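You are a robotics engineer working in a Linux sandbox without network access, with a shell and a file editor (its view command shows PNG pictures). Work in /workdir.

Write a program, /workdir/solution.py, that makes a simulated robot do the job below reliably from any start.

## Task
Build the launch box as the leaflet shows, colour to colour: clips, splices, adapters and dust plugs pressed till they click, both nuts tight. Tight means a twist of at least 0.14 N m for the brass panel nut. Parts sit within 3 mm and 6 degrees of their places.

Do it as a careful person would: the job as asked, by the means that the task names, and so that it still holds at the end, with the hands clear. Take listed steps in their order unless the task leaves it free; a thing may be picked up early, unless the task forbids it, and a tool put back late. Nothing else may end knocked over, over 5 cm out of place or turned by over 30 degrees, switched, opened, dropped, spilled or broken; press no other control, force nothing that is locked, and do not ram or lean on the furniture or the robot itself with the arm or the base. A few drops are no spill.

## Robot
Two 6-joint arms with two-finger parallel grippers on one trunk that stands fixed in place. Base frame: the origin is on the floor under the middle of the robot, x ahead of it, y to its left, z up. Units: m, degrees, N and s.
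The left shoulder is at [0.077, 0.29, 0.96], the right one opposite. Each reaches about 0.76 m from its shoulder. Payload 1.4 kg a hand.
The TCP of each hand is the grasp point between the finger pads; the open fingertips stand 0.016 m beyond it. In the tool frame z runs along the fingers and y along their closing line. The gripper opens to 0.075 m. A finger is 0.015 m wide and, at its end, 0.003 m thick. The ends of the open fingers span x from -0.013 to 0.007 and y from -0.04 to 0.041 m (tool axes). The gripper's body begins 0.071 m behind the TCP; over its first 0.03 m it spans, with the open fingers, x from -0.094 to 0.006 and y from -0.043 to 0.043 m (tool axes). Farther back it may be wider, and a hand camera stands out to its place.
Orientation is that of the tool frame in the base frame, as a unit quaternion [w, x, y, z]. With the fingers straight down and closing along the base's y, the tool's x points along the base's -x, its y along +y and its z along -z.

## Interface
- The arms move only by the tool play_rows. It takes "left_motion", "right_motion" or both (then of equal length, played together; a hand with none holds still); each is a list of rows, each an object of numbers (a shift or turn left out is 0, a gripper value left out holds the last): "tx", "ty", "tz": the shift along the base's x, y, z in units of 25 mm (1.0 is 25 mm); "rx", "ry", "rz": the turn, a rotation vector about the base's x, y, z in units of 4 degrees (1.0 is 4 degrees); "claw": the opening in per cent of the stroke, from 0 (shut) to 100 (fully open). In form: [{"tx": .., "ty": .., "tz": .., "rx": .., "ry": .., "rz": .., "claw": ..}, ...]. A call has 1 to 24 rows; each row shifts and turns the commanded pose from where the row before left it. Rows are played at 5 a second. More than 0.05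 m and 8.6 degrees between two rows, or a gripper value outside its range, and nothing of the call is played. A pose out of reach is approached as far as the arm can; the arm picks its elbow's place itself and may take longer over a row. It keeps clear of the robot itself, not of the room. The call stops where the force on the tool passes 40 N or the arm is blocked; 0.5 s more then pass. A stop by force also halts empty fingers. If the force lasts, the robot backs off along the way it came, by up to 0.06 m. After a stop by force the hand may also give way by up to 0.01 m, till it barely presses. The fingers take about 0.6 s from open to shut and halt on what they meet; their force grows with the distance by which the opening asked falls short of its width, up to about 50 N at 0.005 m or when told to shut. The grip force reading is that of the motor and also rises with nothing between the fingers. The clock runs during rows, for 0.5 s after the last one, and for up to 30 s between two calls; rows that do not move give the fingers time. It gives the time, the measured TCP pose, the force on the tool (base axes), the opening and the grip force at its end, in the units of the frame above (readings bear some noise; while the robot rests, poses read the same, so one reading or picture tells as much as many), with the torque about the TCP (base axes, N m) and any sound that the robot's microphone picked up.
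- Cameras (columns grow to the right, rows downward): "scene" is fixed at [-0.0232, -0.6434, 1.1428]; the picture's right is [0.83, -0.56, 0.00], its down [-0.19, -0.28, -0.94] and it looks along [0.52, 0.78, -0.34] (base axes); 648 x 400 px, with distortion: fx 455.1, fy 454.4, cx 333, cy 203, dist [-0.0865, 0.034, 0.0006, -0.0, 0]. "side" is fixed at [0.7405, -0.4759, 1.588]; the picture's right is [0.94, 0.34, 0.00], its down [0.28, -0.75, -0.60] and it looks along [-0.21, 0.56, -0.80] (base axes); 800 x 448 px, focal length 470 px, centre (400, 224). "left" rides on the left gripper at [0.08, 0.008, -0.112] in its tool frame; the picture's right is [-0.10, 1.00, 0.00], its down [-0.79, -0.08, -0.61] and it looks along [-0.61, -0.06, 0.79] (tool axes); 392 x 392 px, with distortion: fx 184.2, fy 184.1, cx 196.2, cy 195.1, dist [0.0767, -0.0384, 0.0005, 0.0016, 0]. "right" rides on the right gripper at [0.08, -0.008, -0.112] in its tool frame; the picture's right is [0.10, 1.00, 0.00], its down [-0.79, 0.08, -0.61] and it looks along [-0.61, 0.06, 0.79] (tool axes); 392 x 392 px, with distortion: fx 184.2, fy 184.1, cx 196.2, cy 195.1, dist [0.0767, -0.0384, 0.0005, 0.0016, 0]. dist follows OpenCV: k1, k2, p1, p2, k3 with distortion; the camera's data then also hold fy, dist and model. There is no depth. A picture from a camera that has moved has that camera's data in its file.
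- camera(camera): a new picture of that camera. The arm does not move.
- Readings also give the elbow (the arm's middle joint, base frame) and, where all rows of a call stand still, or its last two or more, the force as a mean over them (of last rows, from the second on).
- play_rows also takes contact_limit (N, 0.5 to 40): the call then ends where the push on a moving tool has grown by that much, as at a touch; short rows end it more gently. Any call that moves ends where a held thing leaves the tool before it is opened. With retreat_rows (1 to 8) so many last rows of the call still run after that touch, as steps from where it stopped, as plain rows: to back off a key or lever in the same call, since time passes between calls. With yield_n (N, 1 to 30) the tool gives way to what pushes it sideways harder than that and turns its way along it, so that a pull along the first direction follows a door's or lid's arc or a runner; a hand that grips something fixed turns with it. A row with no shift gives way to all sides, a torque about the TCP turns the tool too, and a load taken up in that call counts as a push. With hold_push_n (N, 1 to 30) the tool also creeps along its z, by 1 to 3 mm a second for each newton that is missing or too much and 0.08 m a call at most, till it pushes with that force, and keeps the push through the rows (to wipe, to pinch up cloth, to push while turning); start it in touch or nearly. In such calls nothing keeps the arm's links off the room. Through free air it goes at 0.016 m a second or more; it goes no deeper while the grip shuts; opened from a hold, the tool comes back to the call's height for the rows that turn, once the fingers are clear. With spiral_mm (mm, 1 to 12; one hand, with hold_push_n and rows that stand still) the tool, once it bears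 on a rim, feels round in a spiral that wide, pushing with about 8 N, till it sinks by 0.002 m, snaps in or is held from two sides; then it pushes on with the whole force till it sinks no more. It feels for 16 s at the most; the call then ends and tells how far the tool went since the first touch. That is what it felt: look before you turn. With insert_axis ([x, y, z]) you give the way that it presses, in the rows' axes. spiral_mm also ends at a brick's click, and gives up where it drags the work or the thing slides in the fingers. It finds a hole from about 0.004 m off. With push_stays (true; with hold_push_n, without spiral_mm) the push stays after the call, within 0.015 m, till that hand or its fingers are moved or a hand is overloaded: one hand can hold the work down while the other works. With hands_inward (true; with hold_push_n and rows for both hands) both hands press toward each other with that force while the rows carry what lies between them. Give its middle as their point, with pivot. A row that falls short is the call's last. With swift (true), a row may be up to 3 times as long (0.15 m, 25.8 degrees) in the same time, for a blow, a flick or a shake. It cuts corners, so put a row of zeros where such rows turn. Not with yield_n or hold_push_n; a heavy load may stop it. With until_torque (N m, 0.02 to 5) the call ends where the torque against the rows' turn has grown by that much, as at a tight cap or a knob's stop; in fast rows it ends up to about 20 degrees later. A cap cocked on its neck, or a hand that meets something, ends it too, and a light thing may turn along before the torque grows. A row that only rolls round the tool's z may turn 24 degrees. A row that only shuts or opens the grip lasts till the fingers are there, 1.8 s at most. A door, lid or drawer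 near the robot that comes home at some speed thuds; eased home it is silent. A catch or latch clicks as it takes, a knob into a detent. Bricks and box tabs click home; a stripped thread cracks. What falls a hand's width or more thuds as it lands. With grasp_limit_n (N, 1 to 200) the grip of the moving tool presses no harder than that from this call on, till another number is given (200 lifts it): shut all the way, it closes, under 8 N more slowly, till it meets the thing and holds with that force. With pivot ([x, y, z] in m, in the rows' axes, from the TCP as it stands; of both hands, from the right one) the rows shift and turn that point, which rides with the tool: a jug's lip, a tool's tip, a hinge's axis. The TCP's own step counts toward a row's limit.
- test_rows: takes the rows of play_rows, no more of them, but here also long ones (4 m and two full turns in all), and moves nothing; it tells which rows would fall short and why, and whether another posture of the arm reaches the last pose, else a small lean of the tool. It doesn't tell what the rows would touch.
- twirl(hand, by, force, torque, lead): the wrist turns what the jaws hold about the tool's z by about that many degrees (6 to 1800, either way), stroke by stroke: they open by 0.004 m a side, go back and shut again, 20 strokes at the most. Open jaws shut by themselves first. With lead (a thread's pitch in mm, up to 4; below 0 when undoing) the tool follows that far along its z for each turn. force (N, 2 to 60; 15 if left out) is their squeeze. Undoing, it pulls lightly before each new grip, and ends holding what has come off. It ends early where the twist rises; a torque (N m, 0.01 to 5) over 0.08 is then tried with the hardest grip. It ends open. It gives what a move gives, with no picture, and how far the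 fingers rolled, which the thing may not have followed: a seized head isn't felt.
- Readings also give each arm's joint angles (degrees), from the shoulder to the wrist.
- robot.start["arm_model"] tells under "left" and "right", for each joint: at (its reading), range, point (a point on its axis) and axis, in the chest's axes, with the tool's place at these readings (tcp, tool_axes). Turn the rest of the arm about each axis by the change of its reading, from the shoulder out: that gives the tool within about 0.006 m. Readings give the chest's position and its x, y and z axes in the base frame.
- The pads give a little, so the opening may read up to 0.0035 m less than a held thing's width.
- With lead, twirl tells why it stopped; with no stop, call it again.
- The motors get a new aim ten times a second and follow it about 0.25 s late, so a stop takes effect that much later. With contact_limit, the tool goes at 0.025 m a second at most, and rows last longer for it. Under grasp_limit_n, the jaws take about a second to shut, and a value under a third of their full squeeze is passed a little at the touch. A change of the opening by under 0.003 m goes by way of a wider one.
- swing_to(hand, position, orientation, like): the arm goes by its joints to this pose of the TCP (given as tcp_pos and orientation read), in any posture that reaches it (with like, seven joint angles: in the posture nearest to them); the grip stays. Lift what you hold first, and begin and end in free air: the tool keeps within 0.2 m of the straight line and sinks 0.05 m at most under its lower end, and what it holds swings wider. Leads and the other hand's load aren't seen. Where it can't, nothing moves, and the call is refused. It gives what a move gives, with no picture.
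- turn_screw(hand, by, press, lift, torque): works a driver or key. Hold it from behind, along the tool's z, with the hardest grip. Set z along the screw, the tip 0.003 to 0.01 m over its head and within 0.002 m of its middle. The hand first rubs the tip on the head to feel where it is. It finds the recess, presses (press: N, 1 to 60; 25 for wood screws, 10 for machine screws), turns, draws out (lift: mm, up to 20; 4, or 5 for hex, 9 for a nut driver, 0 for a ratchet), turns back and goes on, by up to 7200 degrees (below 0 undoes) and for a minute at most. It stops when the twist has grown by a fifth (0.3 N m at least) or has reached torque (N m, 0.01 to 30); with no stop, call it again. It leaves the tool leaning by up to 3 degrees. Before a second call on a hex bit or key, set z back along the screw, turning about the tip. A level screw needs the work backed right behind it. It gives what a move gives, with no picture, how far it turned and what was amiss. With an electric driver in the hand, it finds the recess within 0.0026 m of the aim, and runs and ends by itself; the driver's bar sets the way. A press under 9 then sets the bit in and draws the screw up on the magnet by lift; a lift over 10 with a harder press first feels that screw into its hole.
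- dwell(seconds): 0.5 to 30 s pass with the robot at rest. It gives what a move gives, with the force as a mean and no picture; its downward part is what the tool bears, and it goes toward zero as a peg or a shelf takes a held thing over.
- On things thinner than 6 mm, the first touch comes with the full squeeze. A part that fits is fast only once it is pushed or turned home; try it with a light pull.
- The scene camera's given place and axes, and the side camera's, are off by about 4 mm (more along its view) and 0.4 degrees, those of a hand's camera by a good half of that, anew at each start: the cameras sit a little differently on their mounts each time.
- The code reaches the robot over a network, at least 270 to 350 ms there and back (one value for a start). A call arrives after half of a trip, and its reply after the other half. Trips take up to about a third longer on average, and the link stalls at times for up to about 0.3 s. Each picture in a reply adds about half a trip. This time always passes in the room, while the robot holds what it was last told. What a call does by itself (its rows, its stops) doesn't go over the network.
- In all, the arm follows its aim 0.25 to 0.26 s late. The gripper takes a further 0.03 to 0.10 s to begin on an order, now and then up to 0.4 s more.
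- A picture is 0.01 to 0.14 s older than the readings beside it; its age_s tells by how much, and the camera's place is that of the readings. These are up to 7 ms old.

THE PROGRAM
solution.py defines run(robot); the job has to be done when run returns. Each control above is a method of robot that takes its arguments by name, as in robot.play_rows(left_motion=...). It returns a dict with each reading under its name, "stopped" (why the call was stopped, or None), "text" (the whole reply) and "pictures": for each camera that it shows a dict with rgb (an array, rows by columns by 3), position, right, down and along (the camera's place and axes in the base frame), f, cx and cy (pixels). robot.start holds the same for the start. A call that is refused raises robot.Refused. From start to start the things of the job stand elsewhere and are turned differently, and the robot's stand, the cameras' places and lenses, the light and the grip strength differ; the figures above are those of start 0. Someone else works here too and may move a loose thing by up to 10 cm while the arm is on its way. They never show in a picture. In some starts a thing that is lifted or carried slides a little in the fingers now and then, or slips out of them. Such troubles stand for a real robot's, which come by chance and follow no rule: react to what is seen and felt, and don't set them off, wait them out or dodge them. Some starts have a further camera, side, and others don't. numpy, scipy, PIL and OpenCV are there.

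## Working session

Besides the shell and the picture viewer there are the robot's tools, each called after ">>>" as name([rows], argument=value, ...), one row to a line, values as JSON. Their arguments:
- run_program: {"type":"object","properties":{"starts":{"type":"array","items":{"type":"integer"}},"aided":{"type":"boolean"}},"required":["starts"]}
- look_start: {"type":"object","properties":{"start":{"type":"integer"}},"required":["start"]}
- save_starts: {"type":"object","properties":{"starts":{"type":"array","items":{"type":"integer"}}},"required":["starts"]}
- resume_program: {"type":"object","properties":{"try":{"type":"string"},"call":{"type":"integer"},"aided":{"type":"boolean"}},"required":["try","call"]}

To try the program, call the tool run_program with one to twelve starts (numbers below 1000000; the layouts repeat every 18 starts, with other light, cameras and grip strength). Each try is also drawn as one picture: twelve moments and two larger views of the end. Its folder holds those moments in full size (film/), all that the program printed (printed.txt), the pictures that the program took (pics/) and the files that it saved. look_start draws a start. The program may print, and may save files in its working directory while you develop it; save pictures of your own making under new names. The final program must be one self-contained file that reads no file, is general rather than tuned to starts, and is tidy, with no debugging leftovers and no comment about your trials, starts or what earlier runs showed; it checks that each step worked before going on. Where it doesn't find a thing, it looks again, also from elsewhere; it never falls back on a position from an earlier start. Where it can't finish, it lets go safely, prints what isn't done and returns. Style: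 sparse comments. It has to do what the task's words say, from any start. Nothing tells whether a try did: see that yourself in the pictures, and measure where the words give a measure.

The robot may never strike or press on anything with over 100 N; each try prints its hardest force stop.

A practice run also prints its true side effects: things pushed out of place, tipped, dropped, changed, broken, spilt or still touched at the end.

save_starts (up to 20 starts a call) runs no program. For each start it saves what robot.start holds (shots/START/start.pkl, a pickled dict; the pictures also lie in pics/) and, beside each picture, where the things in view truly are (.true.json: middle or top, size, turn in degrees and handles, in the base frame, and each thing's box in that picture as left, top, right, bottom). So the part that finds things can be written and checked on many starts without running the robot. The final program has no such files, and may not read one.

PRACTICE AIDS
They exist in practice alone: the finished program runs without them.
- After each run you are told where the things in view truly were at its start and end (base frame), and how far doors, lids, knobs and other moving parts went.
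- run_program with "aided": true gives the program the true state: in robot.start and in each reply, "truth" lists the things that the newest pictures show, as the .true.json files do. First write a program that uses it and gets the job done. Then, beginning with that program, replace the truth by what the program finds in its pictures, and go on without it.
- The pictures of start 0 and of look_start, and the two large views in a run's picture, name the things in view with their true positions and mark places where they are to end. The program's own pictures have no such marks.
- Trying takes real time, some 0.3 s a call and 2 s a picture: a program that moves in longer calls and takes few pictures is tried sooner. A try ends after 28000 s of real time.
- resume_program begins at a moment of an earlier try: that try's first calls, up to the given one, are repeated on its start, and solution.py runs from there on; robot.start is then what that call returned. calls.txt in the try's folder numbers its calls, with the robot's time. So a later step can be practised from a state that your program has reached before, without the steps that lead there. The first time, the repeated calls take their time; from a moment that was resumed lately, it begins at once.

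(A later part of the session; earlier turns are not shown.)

```bash
cd /workdir; cat src/a_geom.py src/b_vision.py
```

```text
"""Builds the launch box: spools, hub clips, splices, panel, nuts, adapters, dust plugs.

The arms calibrate themselves on the case, bring it within upright reach and then fit each part
with an upright hand, aimed by what the hand camera sees of both the part and its seat.
"""
import itertools

import cv2
import numpy as np
from scipy.spatial.transform import Rotation

rad = np.radians
norm = np.linalg.norm
MM = 1e-3
UP = np.array([0.0, 0.0, 1.0])
TABLE = 0.74
SIGN = {'left': -1, 'right': 1}


# ---------------------------------------------------------------- geometry

def rot_x(a):
    c, s = np.cos(a), np.sin(a)
    return np.array([[1, 0, 0], [0, c, -s], [0, s, c]])


def rot_y(a):
    c, s = np.cos(a), np.sin(a)
    return np.array([[c, 0, s], [0, 1, 0], [-s, 0, c]])


def rot_z(a):
    c, s = np.cos(a), np.sin(a)
    return np.array([[c, -s, 0], [s, c, 0], [0, 0, 1]])


def rot(v):
    return cv2.Rodrigues(np.array(v, float))[0]


def rotvec(R):
    return Rotation.from_matrix(R).as_rotvec()


def unit(v):
    return v / (norm(v, axis=-1, keepdims=True) + 1e-12)


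def wrap(a, period=2 * np.pi):
    return (a + period / 2) % period - period / 2


def pose(R=None, p=(0, 0, 0)):
    T = np.eye(4)
    T[:3, 3] = p
    if R is not None:
        T[:3, :3] = R
    return T


def flat(x, y, yaw, z=TABLE):
    return pose(rot_z(yaw), (x, y, z))


def inv(T):
    return pose(T[:3, :3].T, -T[:3, :3].T @ T[:3, 3])


def apply(T, X):
    return np.asarray(X) @ T[:3, :3].T + T[:3, 3]


def twist(v):
    return pose(rot(v[3:]), v[:3])


def untwist(T):
    return np.r_[T[:3, 3], rotvec(T[:3, :3])]


def shifted(T, d):
    return pose(T[:3, :3], T[:3, 3] + d)


def turned(T, v, about):
    """T turned by the rotation vector v about a point, both in T's parent frame."""
    return pose(rot(v) @ T[:3, :3], about + rot(v) @ (T[:3, 3] - about))


def yaw_of(T):
    return np.arctan2(T[1, 0], T[0, 0])


def tilt_of(T):
    return np.arccos(np.clip(T[2, 2], -1, 1))


def aligning(a, b):
    """The least rotation vector that takes direction a to b."""
    c = np.cross(a, b)
    return unit(c) * np.arctan2(norm(c), np.dot(a, b))


def jacobian(f, x, step):
    y = f(x)
    return y, np.column_stack([(f(x + e * step) - y) / step for e in np.eye(len(x))])


# ---------------------------------------------------------------- kinematics

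TOOL = np.array([0.044, 0.0, 0.1663])
UPPER, FORE, FORE_RISE, WRIST = 0.264, 0.245, 0.06, 0.0739
Q_LOW, Q_HIGH = rad([-110, -40, 19, -88, -88, -118]), rad([110, 118, 170, 88, 88, 118])


def shoulder(side):
    return np.array([0.06, -0.3 * SIGN[side], 0.96])


def chain(side, q):
    """Points on the joint axes, the axes, and the tool's pose."""
    A = rot_z(q[0])
    p0 = shoulder(side)
    p1 = p0 + 0.02 * A[:, 0]
    p2 = p1 + A @ rot_y(q[1]) @ [0, 0, UPPER]
    p3 = p2 + A @ rot_y(q[1] + q[2]) @ [-FORE_RISE, 0, FORE]
    L = A @ rot_y(q[1] + q[2] + q[3])
    p4 = p3 + WRIST * L[:, 2]
    R = L @ rot_x(q[4]) @ rot_z(q[5])
    axes = np.array([UP, A[:, 1], A[:, 1], A[:, 1], L[:, 0], R[:, 2]])
    return np.array([p0, p1, p2, p3, p4, p4]), axes, pose(R, p4 + R @ TOOL)


def forward(side, q):
    return chain(side, q)[2]


def inverse(side, T):
    R = T[:3, :3]
    w = T[:3, 3] - R @ TOOL - shoulder(side)
    q1 = np.arctan2(w[1], w[0])
    M = rot_z(-q1) @ R
    q5 = -np.arcsin(np.clip(M[1, 2], -1, 1))
    pitch = np.arctan2(M[0, 2], M[2, 2]) % (2 * np.pi)
    q6 = yaw_of((rot_y(pitch) @ rot_x(q5)).T @ M)
    r = np.hypot(w[0], w[1]) - 0.02 - WRIST * np.sin(pitch)
    u = w[2] - WRIST * np.cos(pitch)
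    fore = np.hypot(FORE, FORE_RISE)
    c = (r * r + u * u - UPPER ** 2 - fore ** 2) / (2 * UPPER * fore)
    if abs(c) > 1:
        return None
    bend = np.arccos(c)
    q2 = np.arctan2(r, u) - np.arctan2(fore * np.sin(bend), UPPER + fore * c)
    q3 = bend + np.arctan2(FORE_RISE, FORE)
    return np.array([q1, q2, q3, pitch - q2 - q3, q5, q6])


def slack(q):
    """Degrees to the nearest joint limit."""
    return -90.0 if q is None else np.degrees(min((q - Q_LOW).min(), (Q_HIGH - q).min()))


def tool_jacobian(side, q):
    points, axes, T = chain(side, q)
    return np.vstack([np.cross(axes, T[:3, 3] - points).T, axes.T])


def gravity(side, q):
    """Rough torque of the arm's weight on each joint."""
    p, axes, T = chain(side, q)
    centres = np.array([p[0], (p[1] + p[2]) / 2, (p[2] + p[3]) / 2, (p[3] + p[4]) / 2,
                        p[4] + 0.03 * T[:3, 2], p[4] + 0.085 * T[:3, 2]])
    mass = np.array([0, 1.47, 0.98, 0.47, 0.4, 0.7])
    arm = np.cumsum((mass[:, None] * centres)[::-1], 0)[::-1] - np.cumsum(mass[::-1])[::-1, None] * p
    return 9.81 * (axes[:, 1] * arm[:, 0] - axes[:, 0] * arm[:, 1])


def downward(yaw, pitch=0.0):
    """Fingers down, camera behind them as seen along yaw; pitch swings the fingertips ahead."""
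    return rot_z(yaw) @ rot_y(-pitch) @ np.diag([-1.0, 1.0, -1.0])


# ---------------------------------------------------------------- models (sizes in mm)

def box(x, y, z0, z1, dx, dy, colour=''):
    return False, np.array([x, y, (z0 + z1) / 2]) * MM, np.array([dx, dy, z1 - z0]) * MM / 2, colour


def disc(x, y, z0, z1, d, colour=''):
    return (True,) + box(x, y, z0, z1, d, d, colour)[1:]


RGB = dict(table=(95, 98, 104), black=(35, 35, 37), alu=(185, 185, 188), white=(190, 188, 182),
           steel=(150, 150, 155), hole=(60, 60, 64), shade=(70, 68, 64), yellow=(215, 165, 20),
           orange=(215, 80, 25), red=(180, 35, 35), purple=(120, 80, 170), brass=(170, 130, 40),
           blue=(30, 55, 185), green=(40, 130, 55), beige=(200, 170, 115), teal=(45, 155, 165))
HUBS = {'yellow': (-46, 24), 'orange': (46, 24)}
CRADLES = ((-36, -36), (36, -36))
STUDS = ((-88, -14), (88, -14))
PORTS = {'blue': (-54, -38), 'green': (-18, -38), 'beige': (18, -38), 'teal': (54, -38)}
RIM = 54.5
PLATE = 2.0


def case_solids():
    s = [box(0, 0, 0, 3, 206, 136, 'black'), box(0, -68, 16.5, 39.4, 110.6, 0.05, 'yellow')]
    for e in (-1, 1):
        s += [box(0, e * 66.5, 0, RIM, 206, 3, 'black'), box(e * 101.5, 0, 0, RIM, 3, 136, 'black')]
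    for colour, (x, y) in HUBS.items():
        s += [disc(x, y, 3, 3.3, 40.3, colour), disc(x, y, 3, 27.2, 14.4, colour), disc(x, y, 3, 38.3, 5, 'steel')]
    for x, y in STUDS:
        s += [box(np.sign(x) * 90, y, 0, 47, 20, 20, 'black'), disc(x, y, 47, 58, 5, 'steel')]
    for (x0, y), e in itertools.product(CRADLES, (-1, 1)):
        x = x0 + 16.7 * e
        for bx, by, top, dx, dy in ((x, y, 14.2, 11.7, 13.3), (x + 4.6 * e, y, 18.1, 2.5, 13.3),
                                    (x, y - 5.45, 19.5, 11.7, 2.5), (x, y + 5.45, 19.5, 11.7, 2.5)):
            s += [box(bx, by, 3, top, dx, dy, 'shade'), box(bx, by, top, top + 0.02, dx, dy, 'white')]
    return s


def panel_solids():
    top, paint = PLATE, PLATE + 0.02
    s = [box(0, 0, 0, top, 198, 128, 'alu'), box(0, 14, 20, 26.5, 65, 13.3, 'black')]
    for colour, (x, y) in PORTS.items():
        s += [box(x, y, top, paint, 14, 11.6, 'hole')]
        s += [box(x, y + 11 * e, top, paint, 28, 6, colour) for e in (-1, 1)]
    for x, y in STUDS:
        s += [disc(x, y, top, paint, 7.2, 'hole'), disc(np.sign(x) * 26, 14, top, 20, 7.6, 'black')]
    return s


def moved(solids, dx, dy, dz, colour=None):
    return [(r, c + np.array([dx, dy, dz]) * MM, h, colour or k) for r, c, h, k in solids]


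# Slabs from the foot up; 'dark' and 'light' mark a hole's mouth and the splice's cap.
SHAPES = {
    'spool': [disc(0, 0, 0, 2, 56), disc(0, 0, 2, 24, 50, 'none'), disc(0, 0, 24, 26, 56),
              disc(0, 0, 26, 26.02, 16, 'none')],
    'clip': [disc(0, 0, 0, 10.4, 23.7), disc(0, 0, 10.4, 11.7, 21.9)],
    'splice': [box(0, 0, 0, 4.7, 37.8, 6.1), box(0, 0, 4.7, 6.5, 30, 5.2, 'light')],
    'nut': [disc(0, 0, 0, 1.3, 15.5), disc(0, 0, 1.3, 7, 11), disc(0, 0, 7, 16.5, 21.2), disc(0, 0, 16.5, 17.7, 18.5)],
    'adapter': [box(0, 0, 0, 11, 13.2, 10.8), box(0, 0, 11, 13.4, 22, 10.9), box(0, 0, 13.4, 25.6, 13.1, 11.2),
                box(0, 0, 24.8, 24.82, 9, 7.2, 'dark')],
    'plug': [box(0, 0, 0, 8, 9, 7), box(0, 0, 8, 9.5, 13, 10.7), box(0, 0, 9.5, 20.3, 11.3, 5.7)],
}


class Model:
    """Upright boxes and cylinders in one frame, for ray casting and edge fitting."""

    def __init__(self, solids, backdrop='table'):
        self.solids = solids
        self.round = np.array([s[0] for s in solids])
        self.mid = np.array([s[1] for s in solids])
        self.half = np.array([s[2] for s in solids])
        self.rgb = np.array([RGB[s[3]] for s in solids] + [RGB[backdrop]], float)
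        self.fixed = self.fixed_edges()

    @staticmethod
    def along(a, b):
        n = int(np.clip(norm(b - a) / 0.0025, 2, 30))
        return np.c_[a + (b - a) * (np.arange(n)[:, None] + 1) / (n + 1), np.tile(unit(b - a), (n, 1))]

    def fixed_edges(self):
        out = []
        for is_round, c, h, _ in self.solids:
            ends = [(1,) if v < 1e-4 else (-1, 1) for v in h]
            if is_round:
                a = np.linspace(0, 2 * np.pi, int(np.clip(2500 * h[0], 10, 40)), endpoint=False)
                ring = np.c_[np.cos(a), np.sin(a), 0 * a]
                out += [np.c_[c + h[0] * ring + e * h[2] * UP, np.cross(UP, ring)] for e in ends[2]]
                continue
            for i in np.flatnonzero(h >= MM):
                j, k = (i + 1) % 3, (i + 2) % 3
                E = np.diag(h)
                for m in (c + a * E[j] + b * E[k] for a in ends[j] for b in ends[k]):
                    out.append(self.along(m - E[i], m + E[i]))
        return np.vstack(out)

    def edges(self, eye):
        """Points on the edges with their tangents."""
        out = [self.fixed]
        for c, h in zip(self.mid[self.round], self.half[self.round]):
            e = (eye - c)[:2]
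            if h[2] > MM and norm(e) > h[0]:
                for a in np.arctan2(e[1], e[0]) + np.array([-1, 1]) * np.arccos(h[0] / norm(e)):
                    m = c + h[0] * np.array([np.cos(a), np.sin(a), 0])
                    out.append(self.along(m - h[2] * UP, m + h[2] * UP))
        out = np.vstack(out)
        return out[:, :3], out[:, 3:]

    def distance(self, X):
        """Signed distance of the nearest point to the nearest solid."""
        d = abs(X[:, None] - self.mid) - self.half
        d[:, self.round, :2] = (norm(X[:, None, :2] - self.mid[self.round, :2], axis=2)
                                - self.half[self.round, 0])[..., None] * [1, 0] - [0, 1]
        return (norm(np.maximum(d, 0), axis=2) + np.minimum(d.max(2), 0)).min(initial=1.0)

    def cast(self, eye, rays):
        """Distance to and index of the first solid on each ray (-1: none)."""
        rel = self.mid - eye
        i, k = np.nonzero((rel ** 2).sum(1) - (rays @ rel.T) ** 2 < (self.half ** 2).sum(1))
        d, c, h = np.where(abs(rays[i]) < 1e-9, 1e-9, rays[i]), rel[k], self.half[k]
        near, far = (c - np.sign(d) * h) / d, (c + np.sign(d) * h) / d
        r = self.round[k]
        a, b = (d[r, :2] ** 2).sum(1), (d[r, :2] * c[r, :2]).sum(1)
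        q = b * b - a * ((c[r, :2] ** 2).sum(1) - h[r, 0] ** 2)
        root = np.sqrt(np.maximum(q, 0))
        near[r, :2] = np.where(q > 0, (b - root) / a, np.inf)[:, None]
        far[r, :2] = ((b + root) / a)[:, None]
        t = near.max(1)
        hit = np.flatnonzero((t < far.min(1)) & (t > 0))
        hit = hit[np.argsort(-t[hit])]
        dist, index = np.full(len(rays), np.inf), np.full(len(rays), -1)
        dist[i[hit]], index[i[hit]] = t[hit], k[hit]
        return dist, index


# ---------------------------------------------------------------- pictures

RED, ORANGE, WARM, GREEN, TEAL, BLUE, PURPLE = range(1, 8)
# Hue range in degrees and least saturation of each class; brass, beige and yellow share one.
HUES = {RED: (-20, 9, 0.4), ORANGE: (9, 29, 0.45), WARM: (29, 66, 0.2), GREEN: (100, 150, 0.3),
        TEAL: (165, 205, 0.3), BLUE: (215, 250, 0.5), PURPLE: (255, 295, 0.2)}
CLASS = dict(red=RED, orange=ORANGE, yellow=WARM, brass=WARM, beige=WARM, green=GREEN, teal=TEAL,
             blue=BLUE, purple=PURPLE)




def grown(mask, n):
    return cv2.dilate(np.uint8(mask), np.ones((2 * n + 1, 2 * n + 1), np.uint8)) > 0


def hue_saturation(rgb):
    a, b = rgb @ [0.816, -0.408, -0.408], rgb @ [0, 0.707, -0.707]
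    return (np.degrees(np.arctan2(b, a)) + 40) % 360 - 40, np.hypot(a, b) / (rgb.mean(-1) + 6)


def classify(rgb):
    """The picture balanced on its greys, and each pixel's colour class (0: none)."""
    few = rgb[::4, ::4].reshape(-1, 3)
    grey = few[(hue_saturation(few)[1] < 0.16) & (abs(few.mean(1) - 125) < 65)]
    if len(grey) > 100:
        rgb = rgb / np.median(grey / grey.mean(1, keepdims=True), axis=0)
    hue, saturation = hue_saturation(rgb)
    classes = np.zeros(hue.shape, np.uint8)
    for k, (low, high, least) in HUES.items():
        classes[(hue >= low) & (hue < high) & (saturation > least) & (saturation * rgb.mean(-1) > 12)] = k
    return rgb, classes


class View:
    """One picture. T is the camera's pose; hand marks the gripper, hidden all that edge fits skip."""

    def __init__(self, pic):
        self.rgb = np.asarray(pic['rgb'], np.float32)[..., :3]
        self.size = np.array(self.rgb.shape[1::-1])
        self.f = np.array([pic['f'], pic.get('fy') or pic['f']], float)
        self.c = np.array([pic['cx'], pic['cy']], float)
        self.k = np.zeros(5) if pic.get('dist') is None else np.array(pic['dist'], float)
        U, _, Vt = np.linalg.svd(np.column_stack([pic['right'], pic['down'], pic['along']]))
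        self.T = pose(U @ Vt, pic['position'])
        self.hand = self.hidden = np.zeros(self.rgb.shape[:2], bool)
        self.balanced, self.colours = classify(self.rgb)

    def distort(self, n):
        x, y = n[..., 0], n[..., 1]
        r = np.minimum(x * x + y * y, 2.2)
        k1, k2, p1, p2, k3 = self.k
        g = 1 + r * (k1 + r * (k2 + r * k3))
        return np.stack([x * g + 2 * p1 * x * y + p2 * (r + 2 * x * x),
                         y * g + 2 * p2 * x * y + p1 * (r + 2 * y * y)], -1)

    def project(self, X):
        return self.distort(np.clip(X[..., :2] / np.maximum(X[..., 2:], 1e-3), -4, 4)) * self.f + self.c

    def pixel(self, X):
        return self.project(apply(inv(self.T), X))

    def rays(self, uv):
        d = (np.asarray(uv, float) - self.c) / self.f
        n = d.copy()
        for _ in range(6):
            n += d - self.distort(n)
        return unit(np.concatenate([n, np.ones_like(n[..., :1])], -1))

    def ground(self, uv, z):
        d = self.rays(uv) @ self.T[:3, :3].T
        return self.T[:3, 3] + d * (z - self.T[2, 3]) / np.minimum(d[..., 2:], -1e-3)

    def shows(self, uv, margin=3):
        inside = (uv >= margin).all(-1) & (uv <= self.size - 1 - margin).all(-1)
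        ij = np.int32(np.clip(uv + 0.5, 0, self.size - 1))
        return inside & ~self.hidden[ij[..., 1], ij[..., 0]]

    def sample(self, uv):
        uv = uv.astype(np.float32)
        return cv2.remap(self.rgb, uv[..., 0], uv[..., 1], cv2.INTER_CUBIC, borderMode=cv2.BORDER_REPLICATE)

    def covered(self, X, grow=0):
        """Mask of the convex hull of points given in the camera's frame."""
        mask = np.zeros(self.hidden.shape, np.uint8)
        X = X[X[:, 2] > 0.01]
        if len(X) > 2:
            cv2.fillConvexPoly(mask, cv2.convexHull(np.int32(self.project(X) * 8)), 1, shift=3)
        return grown(mask, grow)


def visible_edges(view, model, M):
    """Edge points of a model at M (in the camera's frame), with image normals and colour steps."""
    eye = inv(M)[:3, 3]
    P, T = model.edges(eye)
    X = apply(M, P)
    keep = (X[:, 2] > 0.03) & view.shows(view.project(X))
    P, T = P[keep], T[keep]
    keep = model.cast(eye, unit(P - eye))[0] > norm(P - eye, axis=1) - 0.4 * MM
    P, T = P[keep], T[keep]
    uv = view.project(apply(M, P))
    N = unit(view.project(apply(M, P + T * 1e-4)) - uv)[:, ::-1] * [-1, 1]
    beside = uv + N * np.array([-1.4, -0.3, 0.3, 1.4])[:, None, None]
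    rgb = model.rgb[model.cast(eye, view.rays(beside.reshape(-1, 2)) @ M[:3, :3])[1]].reshape(4, -1, 3)
    keep = (rgb[1] != rgb[2]).any(1) & (rgb[0] == rgb[1]).all(1) & (rgb[2] == rgb[3]).all(1)
    return P[keep], N[keep], unit(rgb[2] - rgb[1])[keep]


def match_edges(view, uv, N, step, reach):
    """The nearest strong colour step along each normal, and a weight for it."""
    s = np.arange(-reach - 0.75, reach + 0.76, 0.25)
    line = uv[:, None] + N[:, None] * s[:, None]
    side = N[:, None, ::-1] * [0.7, -0.7]
    g = np.einsum('nsc,nc->ns', sum(view.sample(line + e * side) for e in (-1, 0, 1)) / 3, step)
    g, s = g[:, 4:] - g[:, :-4], s[3:-3]
    peak = (g[:, 1:-1] >= g[:, :-2]) & (g[:, 1:-1] > g[:, 2:])
    j = (g[:, 1:-1] * peak * np.exp(-0.5 * (s / reach) ** 2)).argmax(1)
    i = np.arange(len(uv))
    a, b, c = g[i, j], g[i, j + 1], g[i, j + 2]
    good = peak[i, j] & (b > 7)
    offset = np.where(good, s[j] + 0.125 * (a - c) / np.minimum(a - 2 * b + c, -1e-6), 0)
    return uv + N * offset[:, None], good * np.clip(b / 30, 0, 1)


def fit_edges(view, model, M, reaches=(6, 4, 2.5, 2), sigma=(0.01, 0.05)):
    """Refines M. Returns it with the share of edges met and the information on its twist."""
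    start, prior = M, np.diag(np.repeat(0.3 / np.array(sigma), 3) ** 2)
    for n, reach in enumerate(reaches):
        if n % 2 == 0 or n == len(reaches) - 1:
            P, N, step = visible_edges(view, model, M)
        if len(P) < 25:
            return M, 0.0, prior
        found, weight = match_edges(view, view.project(apply(M, P)), N, step, reach)
        for _ in range(3):
            r, J = jacobian(lambda v: ((view.project(apply(M @ twist(v), P)) - found) * N).sum(1), np.zeros(6), 1e-5)
            w = weight / (1 + (r / (0.15 * reach)) ** 2)
            H = J.T @ (J * w[:, None])
            M = M @ twist(-np.linalg.solve(H + prior, J.T @ (w * r) + prior @ untwist(inv(start) @ M)))
    return M, float(np.mean((weight > 0) & (abs(r) < 0.6))), H + prior


# ---------------------------------------------------------------- small parts in pictures

def slab_faces(solid):
    """Faces of a slab: corner points, outward normal, and the shading channels that they feed."""
    is_round, c, h, mark = solid
    if is_round:
        a = np.linspace(0, 2 * np.pi, 20, endpoint=False)
        ring = np.c_[np.cos(a), np.sin(a), 0 * a] * h[0] * 1.008
    else:
        ring = np.array([[1, -1, 0], [1, 1, 0], [-1, 1, 0], [-1, -1, 0]]) * h
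    low, high = c + ring - h[2] * UP, c + ring + h[2] * UP
    faces = [(high, UP), (low, -UP)]
    if h[2] > 1e-4:
        faces += [(np.array([low[i - 1], low[i], high[i], high[i - 1]]), unit(ring[i - 1] + ring[i]))
                  for i in range(len(ring))]
    out = []
    for points, n in faces:
        feed = np.r_[n ** 2, 0] * (mark != 'none')
        if mark == 'dark' or mark == 'light' and n[2] > 0:
            feed = np.array([0, 0, 0, 1.0])
        out.append((points, n, tuple(255.0 * feed)))
    return out


class Shape:
    """A small part as a stack of slabs, drawn as coverage maps for its differently lit faces."""
    FINE = 5

    def __init__(self, slabs, matt=0.5):
        self.slabs, self.matt = slabs, matt
        self.round = slabs[0][0]
        self.light = any(s[3] == 'light' for s in slabs)
        faces = [(s[1][2], f) for s in slabs for f in slab_faces(s)]
        self.level = np.array([z for z, _ in faces])
        self.span = np.array([s[2][2] + (s[2][2] < 1e-4) * 2 * MM for s in slabs for _ in slab_faces(s)])
        self.points = np.vstack([f[0] for _, f in faces])
        self.ends = np.cumsum([0] + [len(f[0]) for _, f in faces])
        self.normals = np.array([f[1] for _, f in faces])
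        self.feeds = [f[2] for _, f in faces]
        self.hull = np.unique(self.points.round(6), axis=0)
        self.height = self.hull[:, 2].max()
        self.middle = UP * self.height / 2
        self.radius = norm(self.hull - self.middle, axis=1).max()

    def draw(self, view, M, corner, size):
        eye = inv(M)[:3, 3]
        uv = np.int32(((view.project(apply(M, self.points)) - corner + 0.5) * self.FINE - 0.5) * 16)
        canvas = np.zeros((size[1] * self.FINE, size[0] * self.FINE, 4), np.uint8)
        front = np.flatnonzero(((eye - self.points[self.ends[:-1]]) * self.normals).sum(1) > 0)
        for i in front[np.argsort((self.span - abs(self.level - eye[2]))[front], kind='stable')]:
            cv2.fillConvexPoly(canvas, uv[self.ends[i]:self.ends[i + 1]], self.feeds[i], shift=4)
        return np.float32(cv2.resize(canvas, tuple(int(v) for v in size), interpolation=cv2.INTER_AREA)) / 255


class Patch:
    """The pixels round a part, reduced to how much of the part's colour each one holds."""

    def __init__(self, view, colour, centre, radius, screened=None, alike=None):
        """The part may be covered where screened, and other things of its colour may show where alike."""
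        self.view, self.camera = view, inv(view.T)
        X = apply(self.camera, centre)
        uv = view.project(X)
        reach = np.ptp(view.project(X + radius * np.r_[np.eye(3), -np.eye(3)]), axis=0) / 2 + 4
        self.corner = np.int32(np.clip(uv - reach, 0, view.size - 8))
        self.size = np.int32(np.clip(uv + reach + 1, self.corner + 8, view.size)) - self.corner
        window = np.s_[self.corner[1]:self.corner[1] + self.size[1], self.corner[0]:self.corner[0] + self.size[0]]
        rgb, classes = view.balanced[window], view.colours[window]
        own = classes == CLASS[colour]
        self.use = ~grown((classes > 0) & ~grown(own, 2), 1)
        screened = (view.hand if screened is None else view.hand | screened)[window]
        alike = np.zeros_like(own) if alike is None else alike[window]
        own &= self.use & ~alike
        self.floor, self.ceiling = np.where(alike, 0, -9)[self.use], np.where(screened, 0, 9)[self.use]
        self.clear = ~(screened | alike)[self.use]
        self.count = int(own.sum())
        hue = rgb[own].mean(0) if self.count else np.array(RGB[colour], float)
        tint, light = rgb @ unit(hue - hue.mean()), rgb @ [0.299, 0.587, 0.114]
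        self.inner = ~(grown(~own, 1) | screened)
        self.tint = tint[self.use] / (np.percentile(tint[own], 80) if self.count else 60)
        self.light = np.float32(light / (np.percentile(light[own], 65) if self.count else 100))

    def misfit(self, shape, T):
        """Residuals of the part at T: its outline in the blurred colour, its faces in the brightness."""
        faces = cv2.GaussianBlur(shape.draw(self.view, self.camera @ T, self.corner, self.size), (3, 3), 0.45)
        cover = faces.sum(2)
        solid = cover ** 6 * self.use + 1e-6
        around = cv2.GaussianBlur(solid * self.light, (5, 5), 0.8) / cv2.GaussianBlur(solid, (5, 5), 0.8)
        lit = cover * (solid * self.light + (1 - solid) * around)
        B = cv2.GaussianBlur(np.dstack([cover, faces[..., 3], lit]), (7, 7), 1.15)[self.use]
        expect = np.array([0.9, 0, 0] if shape.light else [0.2, 0, 0.75])
        a = np.linalg.solve(B.T * self.clear @ B + 3 * np.eye(3), B.T * self.clear @ self.tint + 3 * expect)
        a *= max(1.0, 0.7 / max(a[0] + a[2], 0.1))
        C, light = faces[self.inner], self.light[self.inner]
        expect = np.r_[0.6 + 0.45 * T[2, :3] ** 2, 1.3 if shape.light else 0.4]
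        b = np.linalg.solve(C.T @ C + np.eye(4), C.T @ light + expect)
        b[3] = max(b[3], 1.5 * b[:3].mean()) if shape.light else min(b[3], 0.8 * b[:3].mean())
        return np.r_[np.clip(B @ a - self.tint, self.floor, self.ceiling), shape.matt * (C @ b - cover[self.inner] * light)]


def refine(residual, x, step, rounds=6):
    """Gauss-Newton with central differences; returns the parameters and the sum of squares."""
    r = residual(x)
    for _ in range(rounds):
        J = np.column_stack([(residual(x + e) - residual(x - e)) / 2 for e in np.diag(step)])
        d = -np.linalg.solve(J.T @ J + 1e-3 * np.eye(len(x)), J.T @ r)
        d /= max(1.0, abs(d).max() / 8)
        for gain in (1.0, 0.4):
            trial = residual(x + gain * d * step)
            if trial @ trial < r @ r:
                x, r = x + gain * d * step, trial
                break
        else:
            break
        if abs(d).max() < 0.15:
            break
    return x, float(r @ r)




SHAPE = {kind: Shape(slabs, 0.05 if kind == 'nut' else 0.4) for kind, slabs in SHAPES.items()}


def fit_part(shape, patches, T, freedom, spread, rounds=6):
    """Fits a part's pose. Each row of freedom is a shift and a turn about its middle, with its spread."""
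    middle, freedom, spread = apply(T, shape.middle), np.asarray(freedom, float), np.asarray(spread, float)

    def at(x):
        v = x @ freedom
        return shifted(turned(T, v[3:], middle), v[:3])

    def residual(x):
        return np.concatenate([p.misfit(shape, at(x)) for p in patches] + [0.3 * x / spread])

    step = np.where(norm(freedom[:, :3], axis=1) > 0, 0.35 * MM, rad(2.5))
    x, cost = refine(residual, np.zeros(len(step)), step, rounds)
    return at(x), cost / max(1, sum(p.count for p in patches))
```

```bash
cd /workdir; cat src/c_arm.py
```

```text
# ---------------------------------------------------------------- arms

STROKE = 0.075
TIP = 0.0155
SAFE = 0.87
CHEST = np.array([0.06, 0.0, 0.96])
BACKLASH = rad([0.17, 0.04, 0, 0, 0.05, 0.03])
FRICTION = rad([0.26, 0.85, 0.55, 0.42, 0.35, 0.45])
READY = rad([0, 22, 85, 70, 0, 0])
SCATTER = rad([0.025, 0.09, 0.11, 0.07, 0.07, 0.03])


# Along a finger in the tool's frame: z, the x of its flared edge, its thickness (mm).
FINGER = np.array([(15.5, -5, 2), (0, -19, 4.5), (-20, -37, 11), (-40, -57, 21), (-50, -72, 27), (-58, -96, 33)])


def finger_points(width):
    out = []
    for z in np.r_[15.5:-1:-3.1, -4:-60:-6]:
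        back, thick = (np.interp(-z, -FINGER[:, 0], FINGER[:, i]) for i in (1, 2))
        out += [(x, y, z) for x in np.linspace(back, 6, 4 + int(-back / 9)) for y in (0, thick)]
    one = np.array(out) * MM + [0, width / 2, 0]
    return np.r_[one, one * [1, -1, 1]]


def hand_pieces(width):
    """The corners of the convex pieces that the hand's own camera sees of it."""
    rings = [np.array([(x, width / MM / 2 + y, z) for x in (back, 6) for y in (0, thick)]) for z, back, thick in FINGER]
    body = np.array(list(itertools.product((-96, 8), (-52, 52), (-56, -100))))
    return [np.r_[a, b] * [1, e, 1] * MM for a, b in zip(rings, rings[1:]) for e in (-1, 1)] + [body * MM]


def body_points():
    body = itertools.product(np.linspace(-96, 8, 7), np.linspace(-52, 52, 7), (-60, -95))
    camera = itertools.product((30, 60, 80, 100), (-24, 0, 24), (-97, -125))
    wrist = itertools.product((-80, -8), (-36, 0, 36), (-130, -170))
    return np.array([*body, *camera, *wrist]) * MM


BODY = body_points()


class Trouble(Exception):
    """A step went wrong in a way that looking again may mend."""


class Rig:
    """Kalman filter over the trunk's lean, each arm's errors and the places of case and panel."""
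    SLOT = {'left': np.r_[0:24, 48:54], 'right': np.r_[24:54], 'case': np.r_[54:57], 'panel': np.r_[57:60]}

    def __init__(self):
        # Per joint: offset, flex under gravity, play under gravity; then the camera's mount.
        mean = rad([0] * 6 + [0, .05, .04, .2, .15, 0] + [0, 0, 0, .07, .08, 0] + [0] * 6)
        spread = np.r_[rad([.5, .7, .8, 2.3, 1.3, 2.3, 0, .025, .07, .1, .2, 0, 0, 0, 0, .07, .04, .05]),
                       [2.2 * MM] * 3, rad([.25] * 3)]
        self.x = np.r_[mean, mean, np.array([0, 0, -4, 0, -15, 0]) * MM, np.zeros(6)]
        self.P = np.diag(np.r_[spread, spread, np.array([8, 4, 3.5, 4, 6, 8]) * MM, np.ones(6)] ** 2)

    def place(self, name):
        return flat(*self.x[self.SLOT[name]])

    def reset(self, name, T, shift=0.03, turn=0.2):
        i = self.SLOT[name]
        self.x[i] = T[0, 3], T[1, 3], yaw_of(T)
        self.P[i], self.P[:, i] = 0, 0
        self.P[i, i] = np.array([shift, shift, turn]) ** 2

    def update(self, view, name, M, information):
        """Takes in a sighting M of case or panel; False if it does not fit what is known."""
        arm = view.arm
        i = np.r_[self.SLOT[arm.side], self.SLOT[name]]

        def misfit(v):
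            camera = arm.tool_at(view.q, view.lash, v) @ twist(v[33:]) @ arm.mount(v)
            return untwist(inv(flat(*v[30:33])) @ camera @ M)

        x = self.x
        for _ in range(2):
            r, J = jacobian(misfit, np.r_[x[i], np.zeros(6)], 1e-5)
            noise = J[:, 33:] * np.repeat([0.4 * MM, rad(0.11)], 3)
            H = np.zeros((6, len(x)))
            H[:, i] = J[:, :33]
            S = H @ self.P @ H.T + noise @ noise.T + np.linalg.inv(information)
            gain = self.P @ H.T @ np.linalg.inv(S)
            surprise = r + H @ (self.x - x)
            x = self.x - gain @ surprise
        self.last = surprise @ np.linalg.solve(S, surprise)
        if self.last > 40:
            return False
        self.x, self.P = x, self.P - gain @ S @ gain.T
        return True


def between(A, B, s):
    return pose(rot(s * rotvec(B[:3, :3] @ A[:3, :3].T)) @ A[:3, :3], A[:3, 3] + s * (B[:3, 3] - A[:3, 3]))


def gap(A, B):
    """Shift and turn from A to B in the base's axes."""
    return np.r_[B[:3, 3] - A[:3, 3], rotvec(B[:3, :3] @ A[:3, :3].T)]


class Arm:
    """q holds the joints as read, aim the joints as commanded, tool the true pose of the TCP."""
    WEIGHT = np.array([1 / MM, 1 / MM, 0.6 / MM, 1 / rad(1.6), 1 / rad(1.6), 1 / rad(1.0)])

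    def __init__(self, robot, side, rig):
        self.robot, self.side, self.rig = robot, side, rig
        self.base = shoulder(side)
        self.lash = np.zeros(6)
        self.lag = FRICTION[:, None] * [-1, 1] - rad([0, 0.2, 0, 0.05, 0, 0])[:, None]
        self.claw = None
        self.q = None
        self.read(robot.start)
        self.aim = self.q
        self.camera = inv(forward(side, self.q)) @ View(robot.start['pictures'][side]).T

    def read(self, reply):
        j, e = reply[self.side + '_joint angles'], SIGN[self.side]
        w, *xyz = reply[self.side + '_orientation']
        q = self.fused(rad([e * j[0], j[1], j[3], j[4], e * (j[5] - 90), e * j[6]]),
                       pose(Rotation.from_quat([*xyz, w]).as_matrix(), reply[self.side + '_tcp_pos']), rad(0.04))
        if self.q is not None:
            self.lash = np.clip(self.lash - (q - self.q), -BACKLASH, BACKLASH)
        self.q, self.reply = q, reply
        self.width = reply[self.side + '_grip_width']
        self.force = np.array(reply[self.side + '_force'])

    def fused(self, q, T, turn):
        """Joint angles that agree best with their rounded readings and with the tool's pose."""
        weight = 1 / np.repeat([0.07 * MM, turn], 3)
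        J = tool_jacobian(self.side, q) * weight[:, None]
        return q + np.linalg.solve(J.T @ J + np.eye(6) / rad(0.04) ** 2, J.T @ (gap(forward(self.side, q), T) * weight))

    def error(self, q, lash, x=None):
        x = self.rig.x[Rig.SLOT[self.side]] if x is None else x
        g = gravity(self.side, q)
        return x[:6] + x[6:12] * g + x[12:18] * np.tanh(g / 0.05) + lash

    def tool_at(self, q, lash, x=None):
        return self.trunk(x) @ forward(self.side, q + self.error(q, lash, x))

    def trunk(self, x=None):
        x = self.rig.x[Rig.SLOT[self.side]] if x is None else x
        return shifted(turned(np.eye(4), x[27:30], CHEST), x[24:27])

    def mount(self, x=None):
        x = self.rig.x[Rig.SLOT[self.side]] if x is None else x
        return self.camera @ twist(x[18:24])

    @property
    def tool(self):
        return self.tool_at(self.q, self.lash)

    def solve(self, T):
        """Joint readings that put the true TCP at T, or None."""
        q = inverse(self.side, inv(self.trunk()) @ T)
        return None if q is None else q - self.error(q - self.error(q, 0), 0)

    def play(self, stops, opening=None, pace=0.04, **options):
        """Commands a run through joint vectors, in rows no longer than pace."""
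        aims = [self.aim]
        for q in stops:
            q0 = aims[-1]
            poses = [forward(self.side, q0 + (q - q0) * s) for s in np.linspace(0, 1, 9)]
            steps = np.array([gap(a, b) for a, b in zip(poses, poses[1:])])
            n = int(8 * max(norm(steps[:, :3], axis=1).max() / pace, norm(steps[:, 3:], axis=1).max() / rad(8))) + 1
            aims += [q0 + (q - q0) * (k + 1) / n for k in range(n)]
        for first in range(0, len(aims) - 1, 24):
            part = aims[first:first + 25]
            poses = [forward(self.side, q) for q in part]
            rows = [dict(zip(('tx', 'ty', 'tz', 'rx', 'ry', 'rz'), (gap(a, b) / np.repeat([0.025, rad(4)], 3)).tolist()))
                    for a, b in zip(poses, poses[1:])]
            if opening is not None:
                rows[0]['claw'] = float(np.clip(100 * opening / STROKE, 0, 100))
            self.read(self.robot.play_rows(**{self.side + '_motion': rows}, **options))
            self.aim = part[-1]
            if self.reply['stopped'] or 'out of reach' in self.reply['text']:
                reply = self.reply
                self.relax()
                return reply
        return self.reply

    def grip(self, opening, **options):
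        return self.play([self.aim], opening, **options)

    def sweep(self, stops, opening=None, pace=0.04):
        self.play(stops, opening, pace)
        self.lash = -BACKLASH * np.tanh((self.aim - self.q) / rad(0.1))

    def swing(self, aim):
        """Sets the joints' aims exactly, which rows do not."""
        aim, e = np.clip(aim, Q_LOW + rad(0.3), Q_HIGH - rad(0.3)), SIGN[self.side]
        T, a = forward(self.side, aim), np.degrees(aim).tolist()
        *xyz, w = Rotation.from_matrix(T[:3, :3]).as_quat().tolist()
        self.read(self.robot.swing_to(hand=self.side, position=T[:3, 3].tolist(), orientation=[w, *xyz],
                                      like=[e * a[0], a[1], 0.0, a[2], a[3], 90 + e * a[4], e * a[5]]))
        self.aim = aim

    def relax(self):
        """Commands the arm to where it is, so that no joint is about to slip."""
        self.swing(self.q + self.lag.mean(1))

    def levers(self, grip=np.eye(4)):
        points, axes, T = chain(self.side, self.q + self.error(self.q, 0))
        return np.vstack([np.cross(axes, (T @ grip)[:3, 3] - points).T, axes.T])

    def correction(self, goal, grip=np.eye(4), weight=WEIGHT, joints=range(6), later=()):
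        """The joint turns that gain more than their stick and slip would cost, and the present miss.

        Joints in later are left for a later move but count as free."""
        J, e = self.levers(grip) * weight[:, None], gap(self.tool @ grip, goal) * weight
        scatter = (norm(J, axis=0) * SCATTER) ** 2
        options = []
        for n in range(len(joints) + 1):
            for free in map(list, itertools.combinations(joints, n)):
                dq = np.zeros(6)
                dq[free + list(later)] = np.linalg.lstsq(J[:, free + list(later)], e, rcond=1e-4)[0]
                rest = e - J @ dq
                beyond = np.maximum(Q_LOW - self.q - dq, self.q + dq - Q_HIGH) + rad(1.5)
                dq[list(later)] = 0
                options.append((rest @ rest + scatter[free].sum() + 1e4 * (beyond[free] > 0).sum(), dq, rest))
        return min(options, key=lambda o: o[0])[1], options[0][2] / weight

    def lead(self, way):
        return way * np.maximum(way * np.where(way > 0, self.lag[:, 1], self.lag[:, 0]), way * (self.aim - self.q))

    def learn(self, way, before):
        for j in np.flatnonzero(way * (self.q - before) > rad(0.05)):
            seen = way[j] * np.clip(way[j] * (self.aim[j] - self.q[j]), 0.2 * FRICTION[j], 1.8 * FRICTION[j])
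            self.lag[j, int(way[j] > 0)] += 0.3 * (seen - self.lag[j, int(way[j] > 0)])

    def nudge(self, dq, free_air=True):
        """Turns joints by dq, allowing for friction and backlash; the others keep their aim."""
        way, before = np.sign(dq), self.q
        self.swing(np.where(way, self.q + dq + self.lash + way * BACKLASH + self.lead(way), self.aim))
        if free_air:
            self.learn(way, before)

    def dip(self, depth, grip=np.eye(4), free_air=False):
        """Lowers or lifts by the shoulder alone, along an arc that is known beforehand."""
        self.nudge(np.eye(6)[1] * -depth / self.levers(grip)[2, 1], free_air)

    def glide(self, goal, pace=0.012, opening=None, **options):
        """A straight move in which each joint's command leads by its friction."""
        start, before = self.tool, self.q
        d = gap(start, goal)
        n = int(max(norm(d[:3]) / pace, norm(d[3:]) / rad(300 * pace))) + 1
        q, aims = before, []
        way = np.sign(self.correction(goal)[0]) if norm(d[:3]) < 0.03 else np.ones(6)
        free = way != 0
        for k in range(n):
            T, last = between(start, goal, (k + 1) / n), q
            for _ in range(4):
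                J = tool_jacobian(self.side, q) * self.WEIGHT[:, None] * free
                e = gap(self.tool_at(q, np.where(free, -BACKLASH * way, self.lash)), T) * self.WEIGHT
                step = np.linalg.lstsq(J, e, rcond=1e-4)[0]
                q = np.clip(q + step / max(1, abs(step).max() / 0.1), Q_LOW + rad(1), Q_HIGH - rad(1))
                way = np.where(q > last, 1, -1) * free
            lead = np.where(way > 0, self.lag[:, 1], self.lag[:, 0])
            if k == 0:
                aims.append(np.where(free, before + 0.8 * lead, self.aim))
            aims.append(np.where(free, np.clip(q + lead, Q_LOW, Q_HIGH), self.aim))
        if not self.play(aims, opening, **options)['stopped']:
            self.learn(way, before)

    def settle(self, goal, grip=np.eye(4), weight=WEIGHT, tolerance=1.0, tries=5, **joints):
        """Nudges until the weighted miss is within tolerance; returns that miss."""
        for left in range(tries, -1, -1):
            dq, miss = self.correction(goal, grip, weight, **joints)
            if not left or norm(miss * weight) < tolerance or not dq.any():
                return miss
            self.nudge(dq)

    def look(self):
        view = View(self.robot.camera(camera=self.side)['pictures'][self.side])
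        view.arm, view.lash, view.width = self, self.lash, self.width
        view.q = self.fused(self.q, view.T @ inv(self.camera), rad(0.02))
        self.locate(view)
        return view

    def locate(self, view):
        view.tool = self.tool_at(view.q, view.lash)
        view.T = view.tool @ self.mount()
        camera = inv(self.mount())
        view.hand = view.hidden = grown(np.any([view.covered(apply(camera, X)) for X in hand_pieces(view.width)], 0), 2)
```

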